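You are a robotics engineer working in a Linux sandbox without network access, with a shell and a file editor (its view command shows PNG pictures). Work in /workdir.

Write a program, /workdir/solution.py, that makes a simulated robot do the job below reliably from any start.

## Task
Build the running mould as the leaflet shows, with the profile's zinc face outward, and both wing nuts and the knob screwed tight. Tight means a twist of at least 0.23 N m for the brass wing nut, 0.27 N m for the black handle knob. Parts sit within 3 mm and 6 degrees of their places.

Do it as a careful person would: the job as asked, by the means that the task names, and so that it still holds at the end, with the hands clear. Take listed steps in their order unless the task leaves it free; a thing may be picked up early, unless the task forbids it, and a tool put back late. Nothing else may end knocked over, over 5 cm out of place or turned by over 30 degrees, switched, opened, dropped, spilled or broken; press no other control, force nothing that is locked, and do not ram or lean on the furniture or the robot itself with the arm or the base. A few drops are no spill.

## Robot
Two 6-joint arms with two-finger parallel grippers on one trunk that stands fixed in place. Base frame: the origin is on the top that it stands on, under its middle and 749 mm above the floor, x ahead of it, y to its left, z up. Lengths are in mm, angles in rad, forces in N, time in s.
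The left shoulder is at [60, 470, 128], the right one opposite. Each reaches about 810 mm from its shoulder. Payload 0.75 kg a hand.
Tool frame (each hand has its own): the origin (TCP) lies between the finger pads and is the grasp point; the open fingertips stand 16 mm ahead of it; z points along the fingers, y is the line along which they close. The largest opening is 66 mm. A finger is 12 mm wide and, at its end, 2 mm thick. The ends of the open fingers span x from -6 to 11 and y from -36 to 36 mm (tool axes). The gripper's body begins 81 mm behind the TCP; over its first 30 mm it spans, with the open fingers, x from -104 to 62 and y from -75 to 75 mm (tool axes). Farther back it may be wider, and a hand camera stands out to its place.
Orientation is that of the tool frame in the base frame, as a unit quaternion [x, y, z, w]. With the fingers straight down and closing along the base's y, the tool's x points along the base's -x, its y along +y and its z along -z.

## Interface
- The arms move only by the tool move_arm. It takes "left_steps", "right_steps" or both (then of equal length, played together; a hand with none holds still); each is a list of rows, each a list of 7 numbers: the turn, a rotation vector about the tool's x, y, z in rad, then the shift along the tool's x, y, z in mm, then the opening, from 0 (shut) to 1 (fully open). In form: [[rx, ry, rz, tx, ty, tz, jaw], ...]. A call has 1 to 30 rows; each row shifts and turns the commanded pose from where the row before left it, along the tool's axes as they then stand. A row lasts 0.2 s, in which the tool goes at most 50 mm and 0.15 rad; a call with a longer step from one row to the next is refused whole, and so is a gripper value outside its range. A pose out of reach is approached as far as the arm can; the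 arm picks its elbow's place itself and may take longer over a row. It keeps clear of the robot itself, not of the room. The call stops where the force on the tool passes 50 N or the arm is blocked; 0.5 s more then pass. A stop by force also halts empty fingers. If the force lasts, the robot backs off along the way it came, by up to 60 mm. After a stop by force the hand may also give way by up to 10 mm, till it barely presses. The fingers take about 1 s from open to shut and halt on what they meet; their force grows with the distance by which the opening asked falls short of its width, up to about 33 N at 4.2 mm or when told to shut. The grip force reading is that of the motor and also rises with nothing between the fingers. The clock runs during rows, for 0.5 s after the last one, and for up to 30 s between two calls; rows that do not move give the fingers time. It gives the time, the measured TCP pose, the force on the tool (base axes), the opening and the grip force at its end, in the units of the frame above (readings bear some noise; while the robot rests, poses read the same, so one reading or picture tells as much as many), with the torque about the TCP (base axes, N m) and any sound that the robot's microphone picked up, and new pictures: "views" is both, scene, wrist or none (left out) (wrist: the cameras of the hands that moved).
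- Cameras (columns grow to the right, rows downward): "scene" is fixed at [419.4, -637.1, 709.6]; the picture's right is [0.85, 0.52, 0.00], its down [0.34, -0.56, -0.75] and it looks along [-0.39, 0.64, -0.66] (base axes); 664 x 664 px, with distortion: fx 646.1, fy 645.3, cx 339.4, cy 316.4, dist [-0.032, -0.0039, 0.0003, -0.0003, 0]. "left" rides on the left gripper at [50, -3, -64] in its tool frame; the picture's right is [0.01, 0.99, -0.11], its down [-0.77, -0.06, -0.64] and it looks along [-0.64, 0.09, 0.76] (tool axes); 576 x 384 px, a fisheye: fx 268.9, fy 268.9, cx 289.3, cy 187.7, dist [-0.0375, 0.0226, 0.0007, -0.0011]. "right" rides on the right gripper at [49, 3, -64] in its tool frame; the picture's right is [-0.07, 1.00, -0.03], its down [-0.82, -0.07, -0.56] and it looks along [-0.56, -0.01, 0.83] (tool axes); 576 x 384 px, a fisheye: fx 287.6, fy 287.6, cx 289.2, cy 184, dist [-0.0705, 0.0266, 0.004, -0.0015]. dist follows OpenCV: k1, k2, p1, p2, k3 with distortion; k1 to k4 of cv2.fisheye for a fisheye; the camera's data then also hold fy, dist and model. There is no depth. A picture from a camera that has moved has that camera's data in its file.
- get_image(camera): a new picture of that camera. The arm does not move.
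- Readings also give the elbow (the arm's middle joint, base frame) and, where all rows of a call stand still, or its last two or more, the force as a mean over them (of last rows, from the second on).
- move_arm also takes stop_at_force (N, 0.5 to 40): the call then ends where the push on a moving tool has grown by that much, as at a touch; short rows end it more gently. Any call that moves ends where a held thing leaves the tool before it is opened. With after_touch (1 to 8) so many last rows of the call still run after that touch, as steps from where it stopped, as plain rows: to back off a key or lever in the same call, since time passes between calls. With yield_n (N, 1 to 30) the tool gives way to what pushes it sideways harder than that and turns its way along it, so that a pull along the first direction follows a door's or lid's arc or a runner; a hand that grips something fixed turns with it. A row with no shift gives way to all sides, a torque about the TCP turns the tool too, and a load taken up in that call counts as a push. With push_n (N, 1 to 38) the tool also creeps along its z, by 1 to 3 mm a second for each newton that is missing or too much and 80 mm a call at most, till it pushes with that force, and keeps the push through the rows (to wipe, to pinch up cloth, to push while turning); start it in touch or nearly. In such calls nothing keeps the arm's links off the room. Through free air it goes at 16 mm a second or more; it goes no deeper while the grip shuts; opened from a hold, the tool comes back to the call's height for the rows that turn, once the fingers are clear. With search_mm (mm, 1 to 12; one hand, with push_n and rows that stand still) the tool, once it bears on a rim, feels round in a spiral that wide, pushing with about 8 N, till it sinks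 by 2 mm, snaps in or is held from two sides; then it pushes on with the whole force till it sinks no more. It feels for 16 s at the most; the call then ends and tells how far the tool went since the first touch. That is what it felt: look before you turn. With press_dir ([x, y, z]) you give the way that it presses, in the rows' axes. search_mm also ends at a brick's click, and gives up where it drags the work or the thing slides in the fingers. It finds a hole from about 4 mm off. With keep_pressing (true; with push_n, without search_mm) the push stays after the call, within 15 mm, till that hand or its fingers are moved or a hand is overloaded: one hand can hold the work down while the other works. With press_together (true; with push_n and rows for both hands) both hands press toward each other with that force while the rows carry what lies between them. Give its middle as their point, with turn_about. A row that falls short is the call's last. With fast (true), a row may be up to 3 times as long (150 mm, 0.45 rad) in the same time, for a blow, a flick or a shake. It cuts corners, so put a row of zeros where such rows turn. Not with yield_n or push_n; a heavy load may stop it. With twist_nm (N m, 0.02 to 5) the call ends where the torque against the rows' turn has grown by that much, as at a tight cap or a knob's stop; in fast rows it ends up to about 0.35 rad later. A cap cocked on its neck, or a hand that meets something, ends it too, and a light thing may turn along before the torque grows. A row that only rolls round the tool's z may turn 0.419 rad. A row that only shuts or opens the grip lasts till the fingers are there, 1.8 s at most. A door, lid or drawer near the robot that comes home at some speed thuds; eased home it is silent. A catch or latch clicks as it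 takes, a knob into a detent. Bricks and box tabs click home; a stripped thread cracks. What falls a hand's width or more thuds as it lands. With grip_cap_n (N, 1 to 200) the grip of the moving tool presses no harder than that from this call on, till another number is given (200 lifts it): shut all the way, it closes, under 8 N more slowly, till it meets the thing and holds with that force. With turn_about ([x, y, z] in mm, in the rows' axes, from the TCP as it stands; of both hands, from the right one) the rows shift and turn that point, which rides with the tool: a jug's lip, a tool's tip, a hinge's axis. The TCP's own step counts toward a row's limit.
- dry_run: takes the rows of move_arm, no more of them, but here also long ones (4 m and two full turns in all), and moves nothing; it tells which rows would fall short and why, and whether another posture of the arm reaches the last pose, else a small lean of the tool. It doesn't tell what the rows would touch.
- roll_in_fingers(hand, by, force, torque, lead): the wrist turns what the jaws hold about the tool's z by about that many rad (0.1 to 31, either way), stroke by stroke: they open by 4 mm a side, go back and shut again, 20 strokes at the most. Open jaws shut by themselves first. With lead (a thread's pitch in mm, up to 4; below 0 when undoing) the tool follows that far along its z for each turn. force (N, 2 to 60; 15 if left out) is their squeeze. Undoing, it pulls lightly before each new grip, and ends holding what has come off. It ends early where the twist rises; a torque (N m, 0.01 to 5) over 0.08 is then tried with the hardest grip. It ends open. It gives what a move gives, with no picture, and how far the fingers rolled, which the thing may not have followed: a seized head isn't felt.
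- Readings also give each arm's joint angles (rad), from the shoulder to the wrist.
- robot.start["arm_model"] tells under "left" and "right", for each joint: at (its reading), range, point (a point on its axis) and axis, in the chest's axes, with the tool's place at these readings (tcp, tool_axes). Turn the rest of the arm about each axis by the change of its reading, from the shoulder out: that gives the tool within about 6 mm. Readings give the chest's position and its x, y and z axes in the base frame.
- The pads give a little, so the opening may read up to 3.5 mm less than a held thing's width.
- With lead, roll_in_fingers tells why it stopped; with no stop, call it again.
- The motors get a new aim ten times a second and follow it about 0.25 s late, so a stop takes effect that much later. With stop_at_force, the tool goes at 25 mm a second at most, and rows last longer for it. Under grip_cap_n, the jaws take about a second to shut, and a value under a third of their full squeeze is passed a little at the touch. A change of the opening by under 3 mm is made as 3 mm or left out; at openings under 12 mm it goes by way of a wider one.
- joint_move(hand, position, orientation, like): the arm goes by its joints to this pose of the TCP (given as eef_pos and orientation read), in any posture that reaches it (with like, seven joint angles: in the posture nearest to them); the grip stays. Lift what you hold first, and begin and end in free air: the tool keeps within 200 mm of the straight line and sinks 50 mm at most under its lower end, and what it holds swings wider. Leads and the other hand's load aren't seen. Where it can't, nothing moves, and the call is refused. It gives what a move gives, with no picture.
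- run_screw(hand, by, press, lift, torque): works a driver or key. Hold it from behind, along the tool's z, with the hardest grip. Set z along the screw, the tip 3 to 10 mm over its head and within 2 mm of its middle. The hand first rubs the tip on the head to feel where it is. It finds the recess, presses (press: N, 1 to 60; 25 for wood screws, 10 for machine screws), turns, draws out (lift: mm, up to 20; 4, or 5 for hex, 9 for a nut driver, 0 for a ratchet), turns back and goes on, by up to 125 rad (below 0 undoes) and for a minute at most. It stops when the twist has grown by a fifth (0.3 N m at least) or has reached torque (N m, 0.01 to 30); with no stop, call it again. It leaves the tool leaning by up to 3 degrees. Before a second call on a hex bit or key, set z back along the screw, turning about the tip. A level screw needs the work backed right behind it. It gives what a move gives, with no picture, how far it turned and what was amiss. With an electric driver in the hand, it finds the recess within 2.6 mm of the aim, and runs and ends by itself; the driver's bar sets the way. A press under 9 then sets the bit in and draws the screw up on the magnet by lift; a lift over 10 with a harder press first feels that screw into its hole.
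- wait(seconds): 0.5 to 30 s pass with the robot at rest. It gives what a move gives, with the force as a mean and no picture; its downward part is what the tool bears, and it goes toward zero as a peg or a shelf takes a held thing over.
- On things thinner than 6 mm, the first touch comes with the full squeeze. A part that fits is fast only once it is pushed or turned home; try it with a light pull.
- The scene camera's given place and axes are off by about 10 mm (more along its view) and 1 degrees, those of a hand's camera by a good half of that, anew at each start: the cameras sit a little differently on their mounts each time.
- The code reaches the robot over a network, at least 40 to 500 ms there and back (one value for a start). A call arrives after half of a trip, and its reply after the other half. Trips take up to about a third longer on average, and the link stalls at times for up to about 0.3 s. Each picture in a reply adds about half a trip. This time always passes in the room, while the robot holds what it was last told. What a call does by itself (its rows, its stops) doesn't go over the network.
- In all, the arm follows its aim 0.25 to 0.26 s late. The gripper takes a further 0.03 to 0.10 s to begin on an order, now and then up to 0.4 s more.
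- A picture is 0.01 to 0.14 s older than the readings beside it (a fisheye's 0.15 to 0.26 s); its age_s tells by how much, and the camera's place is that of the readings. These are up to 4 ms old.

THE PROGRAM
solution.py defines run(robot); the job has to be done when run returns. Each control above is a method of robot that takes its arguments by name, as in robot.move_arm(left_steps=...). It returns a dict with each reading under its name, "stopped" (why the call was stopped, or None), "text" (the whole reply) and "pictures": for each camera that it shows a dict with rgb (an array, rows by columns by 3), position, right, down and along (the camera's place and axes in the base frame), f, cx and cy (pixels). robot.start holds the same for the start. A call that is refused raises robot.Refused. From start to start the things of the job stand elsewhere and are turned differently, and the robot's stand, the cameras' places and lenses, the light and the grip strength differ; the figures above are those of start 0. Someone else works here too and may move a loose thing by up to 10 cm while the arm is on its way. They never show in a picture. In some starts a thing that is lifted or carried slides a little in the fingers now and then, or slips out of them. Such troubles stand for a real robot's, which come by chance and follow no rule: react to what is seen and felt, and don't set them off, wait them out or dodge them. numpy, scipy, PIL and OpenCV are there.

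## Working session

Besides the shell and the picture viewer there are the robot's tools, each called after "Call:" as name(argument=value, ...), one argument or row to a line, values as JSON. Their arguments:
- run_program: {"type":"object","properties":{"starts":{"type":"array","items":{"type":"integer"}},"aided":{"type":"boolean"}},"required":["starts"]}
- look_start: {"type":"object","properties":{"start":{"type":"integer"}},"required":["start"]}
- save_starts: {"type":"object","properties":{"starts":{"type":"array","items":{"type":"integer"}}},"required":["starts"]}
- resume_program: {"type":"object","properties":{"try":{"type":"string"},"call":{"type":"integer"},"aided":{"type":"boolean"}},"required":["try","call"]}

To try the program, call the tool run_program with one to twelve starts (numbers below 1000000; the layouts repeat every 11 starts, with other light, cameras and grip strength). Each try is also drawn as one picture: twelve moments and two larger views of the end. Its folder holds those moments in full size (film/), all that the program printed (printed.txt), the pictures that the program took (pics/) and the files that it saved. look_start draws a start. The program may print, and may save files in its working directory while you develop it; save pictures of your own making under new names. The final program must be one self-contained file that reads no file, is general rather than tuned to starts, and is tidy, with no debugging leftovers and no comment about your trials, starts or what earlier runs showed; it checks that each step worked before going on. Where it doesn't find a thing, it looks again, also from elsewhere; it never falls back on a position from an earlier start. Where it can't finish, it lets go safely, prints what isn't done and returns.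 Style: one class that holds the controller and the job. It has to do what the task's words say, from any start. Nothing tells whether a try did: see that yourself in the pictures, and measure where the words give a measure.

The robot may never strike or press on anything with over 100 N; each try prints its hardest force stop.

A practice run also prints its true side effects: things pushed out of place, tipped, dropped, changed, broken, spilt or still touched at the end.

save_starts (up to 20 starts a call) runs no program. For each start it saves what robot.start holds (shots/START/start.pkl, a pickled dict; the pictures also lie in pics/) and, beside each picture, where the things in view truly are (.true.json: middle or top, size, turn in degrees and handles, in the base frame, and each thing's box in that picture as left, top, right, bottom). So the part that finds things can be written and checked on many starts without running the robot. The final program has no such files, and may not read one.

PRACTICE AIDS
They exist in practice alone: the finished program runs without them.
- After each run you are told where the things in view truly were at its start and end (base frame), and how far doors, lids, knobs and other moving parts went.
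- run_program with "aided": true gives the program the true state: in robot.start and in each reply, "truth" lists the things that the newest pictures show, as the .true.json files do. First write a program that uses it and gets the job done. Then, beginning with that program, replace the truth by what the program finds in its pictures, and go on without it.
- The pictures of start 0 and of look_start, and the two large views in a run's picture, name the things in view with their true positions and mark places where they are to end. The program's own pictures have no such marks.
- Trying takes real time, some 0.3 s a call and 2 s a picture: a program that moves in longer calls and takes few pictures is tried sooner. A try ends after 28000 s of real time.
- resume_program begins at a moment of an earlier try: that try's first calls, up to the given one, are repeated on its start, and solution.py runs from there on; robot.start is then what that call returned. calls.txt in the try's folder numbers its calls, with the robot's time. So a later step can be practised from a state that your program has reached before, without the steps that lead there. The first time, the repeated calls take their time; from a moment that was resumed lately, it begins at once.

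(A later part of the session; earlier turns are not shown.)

```bash
cd /workdir; cat src/00_head.py src/01_geom.py src/02_shapes.py
```

```text
"""Builds the plasterer's running mould.

The hand cameras first calibrate both arms on the grain of the bench. Every part is then found
and followed by fitting the edges of its shape to the pictures, on the bench and in the fingers.
Lengths are in mm, angles in rad, and poses are 4 x 4 matrices in the base frame.
"""
from itertools import islice, product
from types import SimpleNamespace as Record

import cv2
import numpy as np
from numpy.linalg import inv, norm
from scipy.spatial import ConvexHull
from scipy.spatial.distance import cdist
from scipy.spatial.transform import Rotation

# ---------------------------------------------------------------- poses


def rot(axis, angle):
    """Rotation matrix about axis 0, 1 or 2."""
    c, s = np.cos(angle), np.sin(angle)
    i, j = (axis + 1) % 3, (axis + 2) % 3
    R = np.eye(3)
    R[i, i], R[i, j], R[j, i], R[j, j] = c, -s, s, c
    return R


def rigid(R, p):
    T = np.eye(4)
    T[:3, :3], T[:3, 3] = R, p
    return T


def at(x=0.0, y=0.0, z=0.0, yaw=0.0):
    return rigid(rot(2, yaw), (x, y, z))


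def carry(T, points):
    return np.asarray(points, float) @ T[:3, :3].T + T[:3, 3]


def nudge(T, step):
    """T shifted by step[:3] and turned about its own origin by step[3:]."""
    return rigid(Rotation.from_rotvec(step[3:]).as_matrix() @ T[:3, :3], T[:3, 3] + step[:3])


def differ(A, B):
    """The step that nudges B to A."""
    return np.r_[A[:3, 3] - B[:3, 3], Rotation.from_matrix(A[:3, :3] @ B[:3, :3].T).as_rotvec()]


def unit(v):
    return v / (norm(v, axis=-1, keepdims=True) + 1e-12)


def yaw_of(T):
    return np.arctan2(T[1, 0], T[0, 0])


def wrap(angle):
    return (angle + np.pi) % (2 * np.pi) - np.pi


# ---------------------------------------------------------------- cameras


def project(lens, points):
    """Pixels, in a hand's fisheye, of points that are given in its frame."""
    x, y, z = points[..., 0], points[..., 1], points[..., 2]
    k = [float(c) for c in lens["dist"]]
    r = np.hypot(x, y) + 1e-6
    t = np.arctan2(r, z)
    s = t * t
    gain = np.where(t < 1.35, t * (1 + s * (k[0] + s * (k[1] + s * (k[2] + s * k[3])))), 9) / r
    return np.stack([lens["cx"] + lens["f"] * gain * x, lens["cy"] + lens["fy"] * gain * y], -1)


def pixels_of(view, points):
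    return project(view.lens, (points - view.T[:3, 3].astype(points.dtype)) @ view.T[:3, :3].astype(points.dtype))


def camera_pose(lens):
    u, _, v = np.linalg.svd(np.array([lens["right"], lens["down"], lens["along"]]).T)
    return rigid(u @ v, lens["position"])


def sample(image, pixels):
    """Bilinear samples at a two-dimensional array of pixels; zero outside the picture."""
    return cv2.remap(image, pixels.astype(np.float32), None, cv2.INTER_LINEAR)


def blur(image, sigma):
    return cv2.GaussianBlur(image, (0, 0), sigma)


def level_grid(low, high, z, step):
    """Points of a level rectangle; x runs along the columns."""
    x, y = np.meshgrid(np.arange(low[0], high[0], step), np.arange(low[1], high[1], step))
    return np.dstack([x, y, np.full(x.shape, z)]).astype(np.float32)


# ---------------------------------------------------------------- an arm, in its shoulder's frame

UPPER_ARM, FOREARM, HAND = np.array([59.55, 0.0, 300.0]), 300.0, 199.75
LOW = np.array([-3.0, -1.75, 0.4, -2.2, 0.3, -3.0])
HIGH = np.array([3.0, 1.18, 3.0, 2.2, 2.15, 3.0])
SAG = np.array([0, 2.2, 3.0, 12.0, 12.0, 0]) / 1000      # rad per N m
SLACK = np.array([16, 45, 0, 20, 0, 20]) / 1000          # a turn that gets a joint past its friction
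ROLL, STROKE = np.eye(6)[5], np.linspace(-0.3, 3.6, 7)   # the last joint, and the turns it makes to drive a nut
PARKED = np.array([0, -0.4, 1.6, 0, 1.8, 0])
OPEN, MARGIN = 66.0, 18.0                                # the jaws' widest opening; room to keep on the way
SIDE_GAP = 6.0                                           # room between a part and each finger that passes it
DOWN = rot(1, np.pi)
TIPS, PADS = 15.5, at(3.5, 0, 8)                         # the fingertips and the pads' middle, in the tool's frame


def skeleton(q):
    """Tool pose, a point on each joint's axis, and the axes, at the joint angles q."""
    waist = rot(2, q[0])
    elbow = waist @ rot(1, q[1]) @ UPPER_ARM
    fore = waist @ rot(1, q[1] + q[2]) @ rot(2, q[3])
    wrist = elbow + FOREARM * fore[:, 2]
    tool = fore @ rot(1, q[4]) @ rot(2, q[5])
    points = np.array([0 * elbow, 0 * elbow, elbow, wrist, wrist, wrist])
    axes = np.array([waist[:, 2], waist[:, 1], waist[:, 1], fore[:, 2], fore[:, 1], tool[:, 2]])
    return rigid(tool, wrist + HAND * tool[:, 2]), points, axes


def forward(q):
    return skeleton(q)[0]


def inverse(T):
    """Elbow-up joint angles of a tool pose; the arm is stretched toward one out of reach."""
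    wrist = T[:3, 3] - HAND * T[:3, 2]
    upper, crook = norm(UPPER_ARM), np.arctan2(UPPER_ARM[0], UPPER_ARM[2])
    bend = np.arccos(np.clip((wrist @ wrist - upper**2 - FOREARM**2) / (2 * upper * FOREARM), -1, 1))
    waist = np.arctan2(wrist[1], wrist[0])
    lean = np.arctan2(norm(wrist[:2]), wrist[2])
    lean -= np.arctan2(FOREARM * np.sin(bend), upper + FOREARM * np.cos(bend))
    M = (rot(2, waist) @ rot(1, lean + bend)).T @ T[:3, :3]
    return np.array([waist, lean - crook, bend + crook, np.arctan2(M[1, 2], M[0, 2]),
                     np.arccos(np.clip(M[2, 2], -1, 1)), np.arctan2(M[2, 1], -M[2, 0])])


def stride(turns):
    """About how far the hand goes for these turns of the joints."""
    return norm(turns * (450, 450, 350, 200, 200, 130))


def weight_torque(q, load=0.0):
    """Torque (N m) on each joint from the arm's weight and a load (kg) in the fingers."""
    T, points, axes = skeleton(q)
    masses = ((2, 0.8, 0.6 * points[2]), (3, 0.75, 0.45 * points[2] + 0.55 * points[3]),
              (6, 0.9, carry(T, (-10, 0, -120))), (6, load, T[:3, 3]))
    torque = np.zeros(6)
    for n, mass, centre in masses:
        lever = centre - points[:n]
        torque[:n] += 9.81e-3 * mass * (lever[:, 0] * axes[:n, 1] - lever[:, 1] * axes[:n, 0])
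    return torque


# Balls (x, y, z, radius) that cover a shut finger and the rest of the hand, in the tool's frame, and the mast.
FINGER_BALLS = np.array([(0.5, 1.5, 13, 2.7), (6.5, 1.5, 13, 2.7), (0, 3, 5, 4), (8, 3, 5, 4), (0, 5, -7, 6),
                         (10, 5, -7, 6), (1, 8, -22, 9), (12, 8, -22, 9), (7, 14, -44, 21), (7, 18, -64, 26),
                         (0, 20, -100, 28)])
PALM_BALLS = np.array([(0, 50, -105, 28), (0, -50, -105, 28), (54, 0, -70, 20), (42, 0, -98, 22), (0, 0, -115, 38),
                       (-55, 0, -125, 25), (-88, 0, -112, 35), (0, 0, -160, 40), (0, 0, -200, 48)], float)
MAST_BALLS = np.array([(0, 0, z, 52) for z in (0, 25, 50)] + [(-0.28 * (z - 60), 0, z, 32) for z in range(90, 700, 30)])


def arm_balls(q, gap):
    """Balls that cover the hand and, as the last ten, the forearm and the upper arm."""
    T, (_, _, elbow, wrist, _, _), _ = skeleton(q)
    finger = FINGER_BALLS + (0, gap / 2, 0, 0)
    hand = np.vstack([finger, finger * (1, -1, 1, 1), PALM_BALLS])
    hand[:, :3] = carry(T, hand[:, :3])
    share = np.arange(6)[:, None] / 6
    links = np.vstack([elbow + share * (wrist - elbow), (1 - share[1:5]) * elbow])
    return np.vstack([hand, np.hstack([links, np.full((10, 1), 44)])])


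# ---------------------------------------------------------------- shapes


def box(xs, ys, zs):
    return np.array(list(product(xs, ys, zs)), float)


def prism(outline, half):
    """An outline in x and z, drawn out along y."""
    return np.array([(x, y, z) for x, z in outline for y in (-half, half)], float)


def turned(profile, x=0.0, y=0.0):
    """A profile of (radius, z), turned about an upright axis."""
    angles = np.arange(24) * np.pi / 12
    return np.array([(x + r * np.cos(a), y + r * np.sin(a), z) for r, z in profile for a in angles])


def stud(x, y, foot, top):
    return turned([(3, foot), (3, top - 1.5), (2, top)], x, y)


def shape(pieces, holes=(), spacing=3.0):
    """A solid made of convex pieces, with sample points along its edges and its holes' rims."""
    hulls = [ConvexHull(piece) for piece in pieces]
    planes = [np.unique(hull.equations.round(4), axis=0) for hull in hulls]
    rows = []
    for hull in hulls:
        for face, k in product(range(len(hull.simplices)), range(3)):
            other = hull.neighbors[face, k]
            one, two = hull.equations[face, :3], hull.equations[other, :3]
            if face < other and one @ two < 0.9995:
                a, b = hull.points[np.delete(hull.simplices[face], k)]
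                count = max(1, round(norm(b - a) / spacing))
                rows += [(a + (b - a) * (i + 0.5) / count, unit(b - a), one, two) for i in range(count)]
    rows = np.array(rows)
    rounded = (rows[:, 2] * rows[:, 3]).sum(1) > 0.9
    angles = (np.arange(24)[:, None, None] + 0.5) * np.pi / 12
    probes = rows[:, 0] + 0.2 * (np.cos(angles) * rows[:, 2] + np.sin(angles) * np.cross(rows[:, 1], rows[:, 2]))
    buried = np.any([(probes @ p[:, :3].T + p[:, 3] < 0).all(2) for p in planes], 0).sum(0)
    real = (buried < 24) & (rounded | (buried != 12))
    rows, rounded = list(rows[real]), list(rounded[real])
    for centre, radius, normal in holes:
        side = np.roll(normal, 1)
        for a in angles.ravel():
            spoke = np.cos(a) * side + np.sin(a) * np.cross(normal, side)
            rows.append((centre + radius * spoke, np.cross(normal, spoke), normal, normal))
            rounded.append(False)
    rows, corners = np.array(rows, float), np.vstack(pieces)
    spots = rows[np.unique(rows[:, 0] // (4 * spacing), axis=0, return_index=True)[1], 0]
    return Record(pieces=pieces, planes=planes, points=rows[:, 0], tangents=rows[:, 1], normals=rows[:, 2:],
                  rounded=np.array(rounded), spots=spots, low=corners.min(0), high=corners.max(0),
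                  boxes=np.array([(piece.min(0), piece.max(0)) for piece in pieces]))


def resized(solid, scale):
    lengths = {key: scale * getattr(solid, key) for key in ("points", "spots", "low", "high", "boxes")}
    return Record(**{**vars(solid), **lengths, "planes": [planes * (1, 1, 1, scale) for planes in solid.planes]})


def middle(thing):
    return carry(thing.pose, (thing.solid.low + thing.solid.high) / 2)


def among(thing, things):
    return any(thing is other for other in things)


def cloud(solid, pose):
    """Small balls along a solid's edges."""
    return np.hstack([carry(pose, solid.spots), np.ones((len(solid.spots), 1))])


def distance_to(thing, points):
    """Distance of each point from the boxes round a thing's pieces."""
    local = ((points - thing.pose[:3, 3]) @ thing.pose[:3, :3])[:, None]
    outside = np.maximum(thing.solid.boxes[:, 0] - local, local - thing.solid.boxes[:, 1])
    return (norm(outside.clip(0), axis=2) + outside.max(2).clip(None, 0)).min(1)


def blocked(solid, points, eye, margin):
    """Which lines of sight from the points to the eye pass through the solid (all in its frame)."""
    ray = eye - points + 1e-9
    a, b = (solid.low - margin - points) / ray, (solid.high + margin - points) / ray
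    near = np.flatnonzero(np.minimum(a, b).max(1).clip(0) < np.maximum(a, b).min(1).clip(None, 1))
    hit = np.zeros(len(points), bool)
    for planes in solid.planes if len(near) else ():
        start = points[near] @ planes[:, :3].T + planes[:, 3] - margin
        rate = ray[near] @ planes[:, :3].T + 1e-12
        cross = -start / rate
        hit[near] |= np.where(rate < 0, cross, 0).max(1).clip(0) < np.where(rate > 0, cross, 1).min(1).clip(None, 1)
    return hit


TOP, LAP, BRACE = 85.0, 45.0, 12.0    # top of slipper and stock, floor of their joint, a brace's thickness
STUD_X, STUD_Y, HOLES = 165.0, 88.0, 93.5
UP = np.array([0.0, 0.0, 1.0])


def slipper_shape():
    half = prism([(9.7, LAP), (110, LAP), (110, TOP - 6), (104, TOP), (11.8, TOP), (9.7, TOP - 4)], 20)[:, (1, 0, 2)]
    return shape([box((-20, 20), (-110, 110), (0, LAP)), half, half * (1, -1, 1),
                  box((-18, 18), (70.5, 104), (TOP, TOP + BRACE)),
                  stud(0, -STUD_Y, TOP, 108), stud(0, STUD_Y, TOP + BRACE, 120)])


def stock_shape():
    spans = [(-42, 0, -21, 0), (-21, LAP, 21, LAP), (21, 0, 48, 0), (48, 21, 131, 59), (131, 59, 149, 59),
             (149, 59, 174, 39), (174, 39, 188, 10), (188, 10, 196, 0.1), (196, 0, 226, 0)]
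    board = [prism([(a, u), (b, v), (b, TOP), (a, TOP)], 9) for a, u, b, v in spans]
    lips = [np.vstack([box(xs, (-23, -15), (0, 75)), box(xs, (-23, -17.7), (80,))]) for xs in ((23.5, 42.5), (197, 216))]
    spacers = [box(xs, (-15, -9), (0, 80)) for xs in ((23.5, 32), (207.5, 216))]
    return shape(board + lips + spacers + [stud(STUD_X, 0, TOP, 121)], [((0, 0, TOP), 4, UP)])


def plate_shape():
    spans = [(-85.5, 0, -75, 0), (-75, 12, -20, 19), (-20, 19, -3, 25), (-3, 25, 11.5, 42), (11.5, 50, 26, 50),
             (26, 42, 44, 37), (44, 37, 59, 23), (59, 23, 70, 4), (70, 0, 85.5, 0)]
    sheet = [prism([(a, u), (b, v), (b, 80), (a, 80)], 2.5) for a, u, b, v in spans]
    return shape(sheet + [box((-68, -36), (-2.5, 2.5), (80, 107))],
                 [((-52, 2.5 * side, 97.5), 3.5, np.array([0.0, side, 0.0])) for side in (-1, 1)])


def nut_shape():
    wing = prism([(4.5, 0.5), (8, 0.5), (15.8, 9), (15.8, 19), (11, 19), (4.5, 9)], 2)
    return shape([turned([(8, 0), (8, 9)]), wing, wing * (-1, 1, 1)], [((0, 0, 9), 2.8, UP)], 1.2)


def knob_shape():
    ball = [(19 * np.sin(a), 38 + 17.2 * np.cos(a)) for a in (np.arange(12) + 0.5) * np.pi / 12]
    return shape([turned(ball), turned([(11, 0), (11, 22)])], spacing=2.0)


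def finger_shape(side):
    blade = [(x, y, 15.5) for x in (-2, 9) for y in (0, 2.5)]
    blade += [(-10.5, 6, -42), (25.5, 6, -42), (-10.5, 21, -42), (23, 21, -42)]
    knuckle = blade[4:] + [(-13, 9.4, -75), (31, 7.3, -55), (-13, 32, -75), (24, 32, -46), (27, 32, -62), (-13, 32, -46)]
    return shape([np.array(piece, float) * (1, side, 1) for piece in (blade, knuckle)])


SHAPES = {
    "slipper": slipper_shape(),
    "stock": stock_shape(),
    "plate": plate_shape(),
    "pin": shape([turned([(2.2, 0), (3.85, 4), (3.85, 58)]), turned([(8.85, 58), (8.85, 73.7)])], spacing=2.0),
    "brace": shape([box((-107.5, 107.5), (-13, 13), (0, BRACE))], [((x, 0, BRACE), 3.75, UP) for x in (-HOLES, HOLES)]),
    "nut": nut_shape(),
    "knob": knob_shape(),
    "block": shape([box((-115, 115), (-22, 22), (0, 24))]),
}
ARM_BASE = shape([box((-100, 100), (-45, 45), (-128, -120)), box((-72, 72), (-72, 72), (-128, -120)),
                  box((-58, 58), (-58, 58), (-128, 35)), box((-182, 0), (-42, 42), (-128, -50))], spacing=50)
LEAFLET, LEAFLET_LEAN = shape([box((-230, 230), (0, 80), (0, 325))], spacing=50), rigid(rot(0, -0.6), (0, 0, 0))
FINGERS = {side: finger_shape(side) for side in (-1, 1)}
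```

```bash
cd /workdir; cat src/03_edges.py src/04_calib.py
```

```text
# ---------------------------------------------------------------- edges in pictures


def fingers(tool, gap):
    return [Record(solid=solid, pose=tool @ at(y=side * gap / 2)) for side, solid in FINGERS.items()]


def open_field(lens, mount, gap):
    """Mask of the pixels that show neither the dark rim of the lens nor the hand's own fingers."""
    mask = np.ones(lens["rgb"].shape[:2], np.uint8)
    rows, columns = np.indices(mask.shape)
    radius = np.hypot(columns - lens["cx"], rows - lens["cy"]).astype(int)
    lit = np.bincount(radius.ravel(), blur(lens["rgb"], 1).max(2).ravel() > 16) / np.bincount(radius.ravel()).clip(1)
    mask[radius > np.flatnonzero(lit > 0.3).max(initial=0) - 4] = 0
    mix = np.linspace(0, 1, 9)[:, None, None, None]
    for finger in fingers(inv(mount), gap):
        for piece in finger.solid.pieces:
            points = carry(finger.pose, (mix * piece[:, None] + (1 - mix) * piece).reshape(-1, 3))
            points = points[points[:, 2] > 0.25 * norm(points, axis=1)]
            cv2.fillConvexPoly(mask, cv2.convexHull(project(lens, points).round().astype(np.int32)), 0)
    return cv2.erode(mask, np.ones((7, 7)), borderValue=0)


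def slopes(image):
    return [cv2.Scharr(image, -1, 1 - k, k) / 32 for k in (0, 1)]


def doubled(x, y):
    """A direction with its angle doubled, so that opposite directions count alike."""
    return np.stack([x * x - y * y, 2 * x * y], -1)


def prepare(view):
    """Adds to a view its colour slopes, the slope that mere grain gives, and a map of the edges' directions."""
    view.mask = open_field(view.lens, view.arm.mount, view.gap)
    view.tone = blur(view.lens["rgb"].astype(np.float32), 0.8)
    gain = cv2.dilate(view.mask, np.ones((3, 3))) / (blur(view.tone.mean(2), 8) + 20)
    view.slope = [slope * gain[..., None] for slope in slopes(view.tone)]
    energy = (np.dstack(view.slope)**2).sum(2)
    view.grain = 1.5 * np.median(energy[view.mask > 0])**0.5 + 0.004
    view.edges = doubled(*view.slope).sum(2) / (blur(energy, 1.5) + view.grain**2)[..., None]


def outline(view, part, screens):
    """The part's edge points that a view shows past the screens: places, pixels and normals in the picture."""
    solid, eye = part.solid, view.T[:3, 3]
    facing = (solid.normals * (carry(inv(part.pose), eye) - solid.points)[:, None]).sum(2) > 0
    index = np.flatnonzero(np.where(solid.rounded, facing[:, 0] != facing[:, 1], facing.any(1)))
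    points = carry(part.pose, solid.points[index])
    pixels = pixels_of(view, points)
    along = pixels_of(view, points + 0.1 * solid.tangents[index] @ part.pose[:3, :3].T) - pixels
    depth = norm(points - eye, axis=1)
    length = 10 * norm(along, axis=1) * depth / view.lens["f"]
    seen = (sample(view.mask, pixels[None])[0] > 0) & (length > 0.25)
    ahead = unit(points[seen] - eye) @ (view.balls[:, :3] - eye).T
    inside = norm(view.balls[:, :3] - eye, axis=1)**2 - ahead**2 < view.balls[:, 3]**2
    seen[seen] = ~(inside & (ahead > 0) & (ahead < depth[seen, None])).any(1)
    for screen in [part] + [thing for thing in screens + view.screens if thing is not part]:
        back = inv(screen.pose)
        seen[seen] = ~blocked(screen.solid, carry(back, points[seen]), carry(back, eye), -0.05 if screen is part else 0.3)
        if not seen.any():
            break
    points, pixels, across = points[seen], pixels[seen], unit(along[seen])[:, ::-1] * (1, -1)
    rates = np.stack([10 * ((pixels_of(view, points + 0.1 * axis) - pixels) * across).sum(1) for axis in np.eye(3)], 1)
    return Record(view=view, index=index[seen], points=points, pixels=pixels, across=across, rates=rates,
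                  length=length[seen].clip(0, 1))


def outlines(views, parts, screens):
    found = [outline(view, part, screens) for view in views for part in parts]
    return [edges for edges in found if len(edges.points) > 2]


def nearest_edges(edges, reach):
    """Offset (pixels) of the likeliest edge within reach of each point, and how distinct it is (0 to 1)."""
    view, across = edges.view, edges.across
    if view.slope is None:
        return np.zeros(len(across)), np.full(len(across), 0.7)
    offsets = np.arange(-np.ceil(reach) - 0.5, np.ceil(reach) + 0.6, 0.5)
    spots = edges.pixels[:, None] + offsets[:, None] * across[:, None]
    along = (across[:, ::-1] * (1, -1))[:, None]
    profile = norm(sum(sample(view.slope[k], spots + shift * along) * across[:, k, None, None]
                       for shift in (-1.5, 0, 1.5) for k in (0, 1)), axis=2) / 3
    left, top, right = profile[:, :-2], profile[:, 1:-1], profile[:, 2:]
    distinct = top**2 / (top**2 + view.grain**2) * ((top > left) & (top >= right))
    best = (distinct * top**0.3 * np.exp(-(offsets[1:-1] / reach)**2)).argmax(1)
    left, top, right, distinct = (a[np.arange(len(best)), best] for a in (left, top, right, distinct))
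    peak = 0.25 * (right - left) / np.maximum(2 * top - left - right, 1e-9)
    return offsets[best + 1] + peak.clip(-0.25, 0.25), distinct


def body_rates(edges, pivot):
    """Pixels by which each edge point moves along its normal as its part shifts and turns in a frame."""
    rates = edges.rates @ pivot[:3, :3]
    return np.hstack([rates, np.cross(carry(inv(pivot), edges.points), rates)])


def moved(pivot, step):
    return pivot @ nudge(np.eye(4), step) @ inv(pivot)


def agreement(found, pivot, moves, smear):
    """For each move of the outlines: how well the edges agree that fix them along the pivot's x, y and z (to 1)."""
    total, weight = np.zeros((len(moves), 3)), np.full(3, 1e-9)
    for edges in found:
        points = edges.points.astype(np.float32) @ moves[:, :3, :3].transpose(0, 2, 1) + moves[:, None, :3, 3]
        field = blur(edges.view.edges, smear) if smear else edges.view.edges
        response = (sample(field, pixels_of(edges.view, points)) * doubled(*edges.across.T)).sum(2)
        share = (edges.rates @ pivot[:3, :3])**2 * edges.length[:, None]
        total, weight = total + response @ share, weight + share.sum(0)
    return total / weight


def support(views, parts, screens):
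    """How well the pictures bear out the parts' poses: about 0 if they aren't there, and up to 1 if they are."""
    found = outlines(views, parts, screens)
    agree = agreement(found, parts[0].pose, np.eye(4, dtype=np.float32)[None], 0)[0]
    return (agree.min() + agree.mean()) / 2 * min(1, sum(len(edges.points) for edges in found) / 25)


def hunt(views, body, screens, smears=(3, 1.5, 1)):
    """Moves a body, within its spread, to where a random search finds its edges best borne out."""
    random = np.random.default_rng(0)
    found = outlines(views, body.parts, screens)
    best, scatter = np.zeros(6), np.diag(body.spread)
    for smear in smears:
        steps = np.vstack([best, best + random.normal(size=(200, 6)) @ scatter])
        moves = np.array([moved(body.pivot, step) for step in steps], np.float32)
        merit = agreement(found, body.pivot, moves, smear).mean(1) - 0.002 * ((steps / body.spread)**2).sum(1)
        elite = steps[np.argsort(-merit)[:12]]
        best, scatter = elite[0], 0.6 * np.linalg.cholesky(np.cov(elite.T) + 0.02 * scatter.T @ scatter).T
    body.step = best
    for part in body.parts:
        part.pose = moved(body.pivot, best) @ part.pose


def fit(views, bodies, screens, reaches=(4, 3, 2, 2), resize=False):
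    """Fits the bodies' edges to the views. Returns the covariance of their steps, and the factor on their size."""
    spread = np.r_[np.ravel([body.spread for body in bodies]), np.ravel([view.doubt for view in views]),
                   0.03 if resize else 1e-9]
    total = np.r_[np.ravel([body.step for body in bodies]), np.zeros(6 * len(views) + 1)]
    views = [Record(**vars(view), slots=6 * (len(bodies) + k) + np.arange(6)) for k, view in enumerate(views)]
    for reach in reaches:
        system = np.column_stack([np.diag(spread**-2), -total * spread**-2])
        for b, body in enumerate(bodies):
            for edges in outlines(views, body.parts, screens):
                miss, distinct = nearest_edges(edges, reach)
                weight = np.sqrt(distinct * edges.length / (1 + (3 * miss / reach)**2)) / 1.2
                rates = np.column_stack([body_rates(edges, body.pivot), -body_rates(edges, edges.view.T),
                                         (edges.rates * (edges.points - body.parts[0].pose[:3, 3])).sum(1)])
                add_rows(system, np.r_[6 * b:6 * b + 6, edges.view.slots, len(total) - 1], rates * weight[:, None], miss * weight)
        step = np.linalg.solve(system[:, :-1], system[:, -1])
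        total += step
        for view in views:
            view.T = moved(view.T, step[view.slots]) @ view.T
        for b, body in enumerate(bodies):
            body.step = total[6 * b:6 * b + 6]
            for part in body.parts:
                part.pose = moved(body.pivot, step[6 * b:6 * b + 6]) @ part.pose
                part.solid = resized(part.solid, 1 + step[-1]) if resize else part.solid
    return inv(system[:, :-1])[:6 * len(bodies), :6 * len(bodies)], 1 + total[-1]


def edge_plan(views, grid):
    """The directions of the edges that the views agree on at a level grid's height."""
    total, weight = np.zeros(grid.shape[:2] + (2,), np.float32), np.full(grid.shape[:2], 0.2, np.float32)
    for view in views:
        pixels = pixels_of(view, grid)
        drop = np.float32(max(view.T[2, 3] - grid[0, 0, 2], 1))
        share = sample(view.mask, pixels) * (drop / norm(grid - view.T[:3, 3].astype(np.float32), axis=2))**4
        direction = unit(doubled(*slopes(sample(view.tone, pixels))).sum(2))
        total += direction * (share * sample(norm(view.edges, axis=2), pixels))[..., None]
        weight += share
    return total / weight[..., None]


def correlate(plan, template):
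    return cv2.filter2D(plan, -1, template, borderType=cv2.BORDER_CONSTANT)


def sightings(views, solid, height, foot, low, high, turns):
    """The likeliest upright poses of a solid in a rectangle of the bench, by its level edges at one height."""
    step = 1.5
    grid = level_grid(low, high, foot + height, step)
    plan = blur(edge_plan(views, grid), 0.8)
    rim = (np.abs(solid.points[:, 2] - height) < 0.7) & (np.abs(solid.tangents[:, 2]) < 0.1)
    centre = at(*(solid.points[rim, :2].min(0) + solid.points[rim, :2].max(0)) / 2)
    half = int(norm(solid.points[rim, :2] - centre[:2, 3], axis=1).max() / step) + 2
    best, best_yaw = np.full(grid.shape[:2], -1.0), np.zeros(grid.shape[:2])
    for yaw in np.arange(90 if half > 20 else 1) * np.pi / 90:
        x, y, _ = (carry(at(yaw=yaw) @ inv(centre), solid.points[rim]) / step).round().astype(int).T + half
        template = np.zeros((2 * half + 1, 2 * half + 1, 2), np.float32)
        np.add.at(template, (y, x), -doubled(*(rot(2, yaw) @ solid.tangents[rim].T)[:2]))
        score = sum(correlate(plan[..., k], template[..., k]) for k in (0, 1))
        best, best_yaw = np.maximum(best, score), np.where(score > best, yaw, best_yaw)
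    for _ in range(30):
        cell = np.unravel_index(best.argmax(), best.shape)
        yield [at(*grid[cell][:2], foot, best_yaw[cell] + turn) @ inv(centre) for turn in turns]
        best[norm(grid - grid[cell], axis=2) < 20] = -1


def leaflet_foot(views, bench):
    """Pose of the leaflet's lower edge: a strip of paper that is paler than the bench before and beside it."""
    grid = level_grid((-520, -640), (680, 640), bench, 5)
    total, weight = np.zeros(grid.shape[:2], np.float32), np.full(grid.shape[:2], 0.5, np.float32)
    for name in {view.arm.name for view in views}:
        own = [(view, pixels_of(view, grid)) for view in views if view.arm.name == name]
        seen = np.array([sample(view.mask, pixels) > 0 for view, pixels in own])
        blue = np.log([sample(cv2.dilate(view.tone[..., 2], np.ones((3, 3))), pixels) + 5 for view, pixels in own])
        total += ((blue - np.median(blue[seen & (norm(grid - (130, 0, 0), axis=2) < 200)])).clip(0) * seen).sum(0)
        weight += seen.sum(0)
    best, spread = [], level_grid((-280, -280), (281, 281), 0, 5)
    for yaw in np.radians(np.arange(0, 360, 2)):
        x, y, _ = np.moveaxis(carry(at(yaw=-yaw), spread), 2, 0)
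        strip = (0 < y) & (y < 70)
        paper, before, beside = (correlate(total / weight, (area / area.sum()).astype(np.float32)) for area in (
            strip & (abs(x) < 205), (-40 < y) & (y < 0) & (abs(x) < 205), strip & (abs(abs(x) - 245) < 25)))
        away = grid - (130, 0, 0)
        facing = (unit(away) @ rot(2, yaw)[:, 1] > 0.5) & (norm(away, axis=2) < 520)
        score = (2 * paper - before - beside) * facing
        best.append((score.max(), *grid.reshape(-1, 3)[score.argmax()], yaw))
    return at(*max(best)[1:])


# ---------------------------------------------------------------- calibration on the bench's grain

# Postures of the right arm, mirrored for the left, that show its half of the bench and exercise every joint.
SURVEY = np.array([(0.99, 0.02, 1.54, -0.16, 1.74, -2.26), (1.11, -0.23, 1.88, -0.43, 1.78, -0.58),
                   (2.3, 0.05, 1.7, -0.95, 1.82, -0.89), (2.37, -0.16, 1.99, -0.44, 2.04, -1.14),
                   (2.39, -0.69, 2.19, -0.33, 1.19, 2.31), (1.44, -0.16, 1.78, 0.42, 2.0, 1.25),
                   (1.31, 0.45, 0.89, 0.56, 1.89, 1.82), (1.12, -0.04, 1.7, 0.59, 1.42, 2.57),
                   (0.83, -0.7, 2.2, 0.85, 1.47, 2.2), (0.93, -0.58, 1.92, 0.28, 1.49, 0.51)])
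# Spread of an arm's errors: joint zeros, give under weight, the camera's seat, the shoulder's seat.
ERROR_SPREAD = np.array([[0.015] * 3 + [0.04] * 3, [0.002] * 6, [5] * 3 + [0.006] * 3, [3] * 3 + [0.005, 0.005, 1e-6]])


def grain_marks(view):
    """Distinct marks in a view of the bench: where they seem to lie, their looks, and the rays to them."""
    corner = view.T[:2, 3] - 420
    grid = level_grid(corner, corner + 840, 0, 1)
    pixels = pixels_of(view, grid)
    grain = sample(blur(np.log(view.lens["rgb"].mean(2, dtype=np.float32) + 8), 0.7), pixels)
    grain -= blur(grain, 10)
    usable = cv2.erode(sample(view.mask, pixels) * (np.abs(grain) < 0.4), np.ones((13, 13)))
    usable[view.T[2, 3] < 0.4 * norm(grid - view.T[:3, 3], axis=2)] = 0
    picture = np.clip(128 + 500 * grain, 0, 255).astype(np.uint8)
    marks, looks = cv2.SIFT_create(contrastThreshold=0.02).detectAndCompute(picture, usable)
    best = sorted((i for i, mark in enumerate(marks) if mark.size < 14), key=lambda i: -marks[i].response)[:700]
    places = np.array([(*(marks[i].pt + corner - 0.25), 0) for i in best]).reshape(-1, 3)
    return Record(places=places, looks=looks[best] if best else None, rays=unit(carry(inv(view.T), places)),
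                  angles=np.radians([marks[i].angle for i in best]))


def shared_marks(a, b):
    """The rays of two views to the marks that both show, or None."""
    if min(len(a.places), len(b.places)) < 10:
        return None
    pairs = [(x.queryIdx, x.trainIdx) for x, y in cv2.BFMatcher().knnMatch(a.looks, b.looks, 2)
             if x.distance < 0.8 * y.distance]
    i, j = np.array(pairs, int).reshape(-1, 2).T
    likely = (norm(a.places[i] - b.places[j], axis=1) < 110) & (np.abs(wrap(a.angles[i] - b.angles[j])) < 0.4)
    i, j = i[likely], j[likely]
    if len(i) < 8:
        return None
    agree = cv2.findHomography(a.places[i, :2], b.places[j, :2], cv2.RANSAC, 2)[1].ravel() > 0
    return (a.rays[i[agree][:80]], b.rays[j[agree][:80]]) if agree.sum() >= 8 else None


def landing(view, rays, bench):
    """Where rays meet the bench, how that changes with the camera's pose, and a pixel's size there."""
    rays = rays @ view.T[:3, :3].T
    length = (bench - view.T[2, 3]) / rays[:, 2]
    lever = rays * length[:, None]
    shift = np.dstack([np.tile(np.eye(2), (len(rays), 1, 1)), -rays[:, :2] / rays[:, 2:]])
    size = length / view.lens["f"] / np.abs(rays[:, 2])**0.5
    return view.T[:2, 3] + lever[:, :2], np.dstack([shift, np.cross(lever[:, None], shift)]), size


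def joint_readings(arm, lens):
    return inverse(inv(arm.shoulder) @ camera_pose(lens) @ inv(arm.bracket))


def true_joints(errors, q, load=0.0):
    return q + errors[0] + errors[1] * weight_torque(q, load)


def true_camera(arm, errors, q):
    """The camera's pose at the joint readings q, and how it changes with each of the arm's errors."""
    base = nudge(arm.shoulder, errors[3])
    tool, points, axes = skeleton(true_joints(errors, q))
    camera = tool @ nudge(arm.bracket, errors[2])
    joints = np.hstack([np.cross(axes, camera[:3, 3] - points), axes]).T
    shoulder = np.eye(6)
    shoulder[:3, 3:] = np.cross(np.eye(3), camera[:3, 3]).T
    return base @ camera, np.hstack([joints, joints * weight_torque(q), np.kron(np.eye(2), tool[:3, :3]), shoulder])


def add_rows(system, columns, rates, misses):
    """Adds weighted rows, rates @ step = misses, to the normal equations in system."""
    system[np.ix_(columns, np.r_[columns, -1])] += rates.T @ np.column_stack([rates, misses])


def adjust(arms, views):
    """Finds the arms' errors and the views' poses; returns the bench's height and the marks that lie on it."""
    grain = [grain_marks(view) for view in views]
    links = [(i, j, rays) for i in range(len(views)) for j in range(i) if (rays := shared_marks(grain[i], grain[j]))]
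    count, bench = 6 * len(views) + 24 * len(arms) + 1, 0.0
    slots = {arm.name: 6 * len(views) + 24 * k + np.arange(24) for k, arm in enumerate(arms)}
    for doubt in (60, 30, 15, 8, 4, 2, 1, 0.6, 0.5, 0.5, 0.5):
        system, marks = np.zeros((count, count + 1)), [np.zeros((0, 2))]
        for i, j, rays in links:
            (p, one, a), (q, two, b) = landing(views[i], rays[0], bench), landing(views[j], rays[1], bench)
            size = np.hypot(a, b)
            one[:, :, 2] -= (p - q) * ((a / size)**2 / (views[i].T[2, 3] - bench))[:, None]
            two[:, :, 2] += (p - q) * ((b / size)**2 / (views[j].T[2, 3] - bench))[:, None]
            off = norm(p - q, axis=1) / size
            weight = 1 / (1 + (off / (2 * doubt))**2) / max(0.35, doubt / 2) / size
            rates = np.dstack([one, -two, (two - one)[:, :, 2]]) * weight[:, None, None]
            add_rows(system, np.r_[6 * i:6 * i + 6, 6 * j:6 * j + 6, count - 1], rates.reshape(-1, 13),
                     ((q - p) * weight[:, None]).ravel())
            if np.median(off) < 1:
                marks.append(p[off < 1])
        for k, view in enumerate(views):
            camera, rates = true_camera(view.arm, view.arm.errors, joint_readings(view.arm, view.lens))
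            trust = 1 / np.repeat([0.35, 0.001], 3)
            trust /= np.sqrt(1 + (norm(differ(camera, view.T) * trust) / (7 * doubt))**4)
            add_rows(system, np.r_[6 * k:6 * k + 6, slots[view.arm.name]],
                     np.hstack([np.eye(6), -rates]) * trust[:, None], differ(camera, view.T) * trust)
        for arm in arms:
            add_rows(system, slots[arm.name], np.diag(1 / ERROR_SPREAD.ravel()), -(arm.errors / ERROR_SPREAD).ravel())
        add_rows(system, [count - 1], np.array([[0.1]]), [-0.1 * bench])
        step = np.linalg.solve(system[:, :-1], system[:, -1])
        bench += step[-1]
        for k, view in enumerate(views):
            view.T = nudge(view.T, step[6 * k:6 * k + 6])
        for arm in arms:
            arm.errors = arm.errors + step[slots[arm.name]].reshape(4, 6)
            arm.mount, arm.base = nudge(arm.bracket, arm.errors[2]), nudge(arm.shoulder, arm.errors[3])
    return bench, np.vstack(marks)
```

```bash
cd /workdir; cat src/05_job.py src/10_motion.py
```

```text
# ---------------------------------------------------------------- the job

HALF_TURNS, ANY_TURN = np.arange(2) * np.pi, np.arange(12) * np.pi / 6
TILTS = np.radians([0, 10, -10, 20, -20, 30, -30])


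def kind(rim, least, foot=0, guesses=(0,), width=0, mass=0, holds=(), spins=HALF_TURNS, tilts=TILTS, alike=(0,), off=3.5,
         keys=((0, 0, 0),), fork=0):
    """How a kind of part is found and held.

    rim: height of the edges it is sought by; least: the support that shows it; foot: height at which it stands;
    guesses: turns that its rim doesn't tell apart; holds: where the fingertips go, with the hand at one of the spins
    and tilts, and the tool's axis off behind them; alike: turns that leave it as it was."""
    return Record(**locals())


KINDS = {
    "brace": kind(BRACE, 0.55, width=26, mass=0.04, holds=[(x, 0, 1.5) for x in (0, 20, -20, 40, -40)], alike=HALF_TURNS,
                  keys=[(-HOLES, 0, 0), (HOLES, 0, 0)]),
    "slipper": kind(TOP, 0.45, guesses=HALF_TURNS, width=40, mass=0.4, holds=[(0, y, 58) for y in (19, -19)],
                    spins=HALF_TURNS + np.pi / 2, tilts=TILTS[:3]),
    "stock": kind(TOP, 0.45, guesses=HALF_TURNS, width=18, mass=0.15, holds=[(x, 0, 62) for x in (90, 72, 108)],
                  keys=[(0, 0, 0), (0, 0, LAP)]),
    "block": kind(24, 0.45),
    "pin": kind(73.7, 0.5, foot=4, width=17.7, mass=0.01, holds=[(0, 0, 60)], spins=ANY_TURN, alike=ANY_TURN),
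    "plate": kind(80, 0.35, foot=4, width=5, mass=0.06, holds=[(-48, 0, 89)], keys=[(-82, 0, 0), (82, 0, 0)]),
    "knob": kind(40.2, 0.45, width=38, mass=0.04, holds=[(0, 0, 25)], spins=ANY_TURN, tilts=(0,), alike=ANY_TURN, off=0, fork=-3.5),
    "nut": kind(9, 0.3, guesses=ANY_TURN[:6], width=16, mass=0.02, holds=[(0, 0, 1)], tilts=(0,), alike=ANY_TURN, off=0, fork=2.5),
}


def new_part(name, scale, pose=at()):
    return Record(name=name, kind=KINDS[name], solid=resized(SHAPES[name], scale), pose=pose)


def place(parts, poses):
    for part, pose in zip(parts, poses):
        part.pose = pose


def brace_seat(side, z):
    return at(STUD_X / 2, side * STUD_Y / 2, z, np.arctan2(-side * STUD_Y, STUD_X))


# The leaflet's steps after the slipper: each part's seat on the slipper, the heights over that seat at which it
# enters something, and the twist (N m) to which it is screwed.
STEPS = [Record(name=name, kind=part, seat=seat, entries=entries, twist=twist) for name, part, seat, entries, twist in (
    ("stock", "stock", at(), (TOP, LAP), 0),
    ("pin", "pin", at(z=TOP - 58), (58,), 0),
    ("profile plate", "plate", at(119.7, -12, 5), (80,), 0),
    ("low brace", "brace", brace_seat(-1, TOP), (36,), 0),
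    ("high brace", "brace", brace_seat(1, TOP + BRACE), (24,), 0),
    ("low wing nut", "nut", at(0, -STUD_Y, TOP + BRACE), (11,), 0.33),
    ("high wing nut", "nut", at(0, STUD_Y, TOP + 2 * BRACE), (11,), 0.33),
    ("knob", "knob", at(STUD_X, 0, TOP + 2 * BRACE), (12,), 0.38),
)]


class MouldBuilder:
    """The controller of both arms, and the job."""

    def __init__(self, robot):
        self.robot, self.reply = robot, robot.start
        self.random = np.random.default_rng(0)
        self.arms = [self.new_arm("left", 1), self.new_arm("right", -1)]
        self.fixtures = [Record(solid=ARM_BASE, pose=arm.shoulder) for arm in self.arms]
        self.parts, self.mould, self.site, self.held_off = [], [], [], {}
        self.bench, self.bench_edges, self.scale = 0.0, None, 1.0

    def new_arm(self, name, side):
        shoulder = at(60, 470 * side, 128)
        arm = Record(name=name, shoulder=shoulder, base=shoulder, mirror=np.array([-side, 1, 1, -side, 1, -side]),
                     errors=np.zeros((4, 6)), lead=SLACK / 4, opening=OPEN, held=None, grip=None, load=0.0)
        arm.aim = self.reading(arm)
        arm.q = self.joints(arm)
        arm.lens, arm.field = self.reply["pictures"][name], None
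        arm.bracket = arm.mount = inv(arm.aim) @ camera_pose(arm.lens)
        return arm

    # ------------------------------------------------------------ readings

    def other(self, arm):
        return self.arms[arm is self.arms[0]]

    def reading(self, arm):
        turn = Rotation.from_quat(self.reply[arm.name + "_orientation"]).as_matrix()
        return rigid(turn, self.reply[arm.name + "_eef_pos"])

    def joints(self, arm):
        return true_joints(arm.errors, inverse(inv(arm.shoulder) @ self.reading(arm)), arm.load)

    def tool(self, arm):
        return arm.base @ forward(self.joints(arm))

    def gap(self, arm):
        return self.reply[arm.name + "_finger_gap"]

    # ------------------------------------------------------------ planning

    def posture(self, arm, tool):
        """Joint angles that bring the tool to a pose, or None."""
        q = inverse(inv(arm.base) @ tool)
        return q if self.allowed(arm, q) else None

    def allowed(self, arm, q):
        within = all(np.all((LOW < angles) & (angles < HIGH)) for angles in (q, q - arm.errors[0]))
        return within and (rot(1, q[1]) @ UPPER_ARM)[0] + FOREARM * np.sin(q[1] + q[2]) > 95

    def balls(self, arm, q, gap=None):
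        balls = arm_balls(q, max(self.gap(arm), arm.opening) if gap is None else gap)
        balls[:, :3] = carry(arm.base, balls[:, :3])
        return balls

    def room(self, balls, skip=(), others=MAST_BALLS):
        """Least distance of the balls from other balls and from all things but those to skip."""
        room = min(60, (cdist(balls[:, :3], others[:, :3]) - others[:, 3] - balls[:, 3:]).min())
        for thing in self.fixtures + self.parts:
            local = (balls[:, :3] - thing.pose[:3, 3]) @ thing.pose[:3, :3]
            near = balls[np.maximum(thing.solid.low - local, local - thing.solid.high).max(1) - balls[:, 3] < room]
            if len(near) and not among(thing, skip):
                room = min(room, (distance_to(thing, near[:, :3]) - near[:, 3]).min())
        return room

    def clearance(self, arm, q):
        """Least distance of an arm and its load from everything else."""
        balls, other = self.balls(arm, q), self.other(arm)
        balls, upper_arm = balls[:-4], balls[-4:]
        if arm.held:
            balls = np.vstack([cloud(arm.held.solid, arm.base @ forward(q) @ arm.grip), balls])
        own = (cdist(balls[:-6, :3], upper_arm[:, :3]) - upper_arm[:, 3] - balls[:-6, 3:]).min()
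        others = np.vstack([MAST_BALLS, self.balls(other, other.q) + (0, 0, 0, 15)])
        return min(own, (balls[:, 2] - balls[:, 3]).min() - self.bench, self.room(balls, [arm.held], others))

    def route(self, arm, goal):
        """Postures that lead to the goal with room to spare, or None."""
        ends = [(q, self.clearance(arm, q) - 1) for q in (arm.q, goal)]

        def free(a, b):
            shares = np.linspace(0, 1, 3 + int(stride(b - a) / 15))
            for q in a + (b - a) * self.random.permutation(shares)[:, None]:
                if self.clearance(arm, q) < min(MARGIN, *(room + 0.08 * stride(q - end) for end, room in ends)):
                    return False
            return True

        if free(arm.q, goal):
            return [goal]
        near = [[arm.q], [goal]]
        for attempt in range(240):
            side = attempt % 2
            end = near[side][0]
            raised = inverse(at(z=self.random.uniform(20, 60 + 2 * attempt)) @ forward(end))
            via = raised + self.random.normal(size=6) * min(0.004 * attempt, 0.4) * (1, 1, 1, 1, 1, 2)
            if self.allowed(arm, via) and free(end, via):
                for partner in near[1 - side][:1] + near[1 - side][1:][-6:]:
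                    if free(via, partner):
                        return [partner, via, goal] if side else [via, partner, goal]
                near[side].append(via)
        return None

    # ------------------------------------------------------------ motion

    def command(self, arm, q):
        """The pose to ask for, so that the joints come to rest at q."""
        return arm.shoulder @ forward(q - arm.errors[0] - (arm.errors[1] + SAG) * weight_torque(q, arm.load))

    def rows(self, arm, aims):
        steps = [differ(inv(a) @ b, np.eye(4)) for a, b in zip([arm.aim] + aims, aims)]
        return [[*step[3:].tolist(), *step[:3].tolist(), arm.opening / OPEN] for step in steps]

    def play(self, arm, postures, **options):
        """Runs one row for each posture; returns why that was stopped, or None."""
        for first in range(0, len(postures), 30):
            batch = postures[first:first + 30]
            aims = [self.command(arm, q) for q in batch]
            self.reply = self.robot.move_arm(**{arm.name + "_steps": self.rows(arm, aims)}, **options)
            arm.q, arm.aim = batch[-1], aims[-1]
            if self.reply["stopped"]:
                arm.q = min(batch, key=lambda q: stride(q - arm.lead - self.joints(arm)))
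                arm.aim = self.command(arm, arm.q)
                return self.reply["stopped"]
        return None

    def roll(self, arm, angle, pace, **options):
        """Turns the hand about its own axis; returns why that was stopped, or None."""
        count = int(abs(angle) / pace) + 1
        rows = [[0, 0, float(angle) / count, 0, 0, 0, arm.opening / OPEN]] * count
        self.reply = self.robot.move_arm(**{arm.name + "_steps": rows}, **options)
        if self.reply["stopped"]:
            angle = self.joints(arm)[5] - arm.q[5]
        arm.q, arm.aim = arm.q + (0, 0, 0, 0, 0, angle), arm.aim @ at(yaw=angle)
        return self.reply["stopped"]

    def sweep(self, arm, a, b):
        """Rows from one posture to another that begin and end gently."""
        tools = [forward(q) for q in np.linspace(a, b, 9)]
        steps = np.array([differ(one, two) for one, two in zip(tools, tools[1:])])
        count = 8 * max(norm(steps[:, :3], axis=1).max() / (22 if arm.held else 34), norm(steps[:, 3:], axis=1).max() / 0.135)
        pace = np.r_[0.3, 0.7, np.ones(max(0, int(count) - 1)), 0.7, 0.3]
        return list(a + (b - a) * (pace.cumsum() / pace.sum())[:, None])

    def glide(self, arm, postures):
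        rows = []
        for a, b in zip([arm.q] + postures, postures):
            rows += self.sweep(arm, a, b) + [b] if stride(b - a) > 0 else [b]
        if self.play(arm, rows):
            raise RuntimeError(f"the {arm.name} arm was stopped on its way")
        self.hop(arm, arm.q)

    def travel(self, arm, goal):
        route = self.route(arm, goal)
        if route is None:
            raise RuntimeError(f"the {arm.name} arm finds no free way")
        self.glide(arm, route)

    def hop(self, arm, q):
        """A short move by the joints, which also rids the commanded pose of the errors that rows have added up."""
        aim = self.command(arm, q)
        try:
            self.reply = self.robot.joint_move(hand=arm.name, position=aim[:3, 3].tolist(),
                                               orientation=Rotation.from_matrix(aim[:3, :3]).as_quat().tolist(),
                                               like=self.reply[arm.name + "_joint angles"])
            arm.q, arm.aim = q, aim
        except self.robot.Refused:
            self.play(arm, self.sweep(arm, arm.q, q))
        if self.reply["stopped"]:
            raise RuntimeError(f"the {arm.name} arm was stopped")

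    def park(self, arm):
        if stride(arm.q - PARKED * arm.mirror) > 0:
            self.travel(arm, PARKED * arm.mirror)
```

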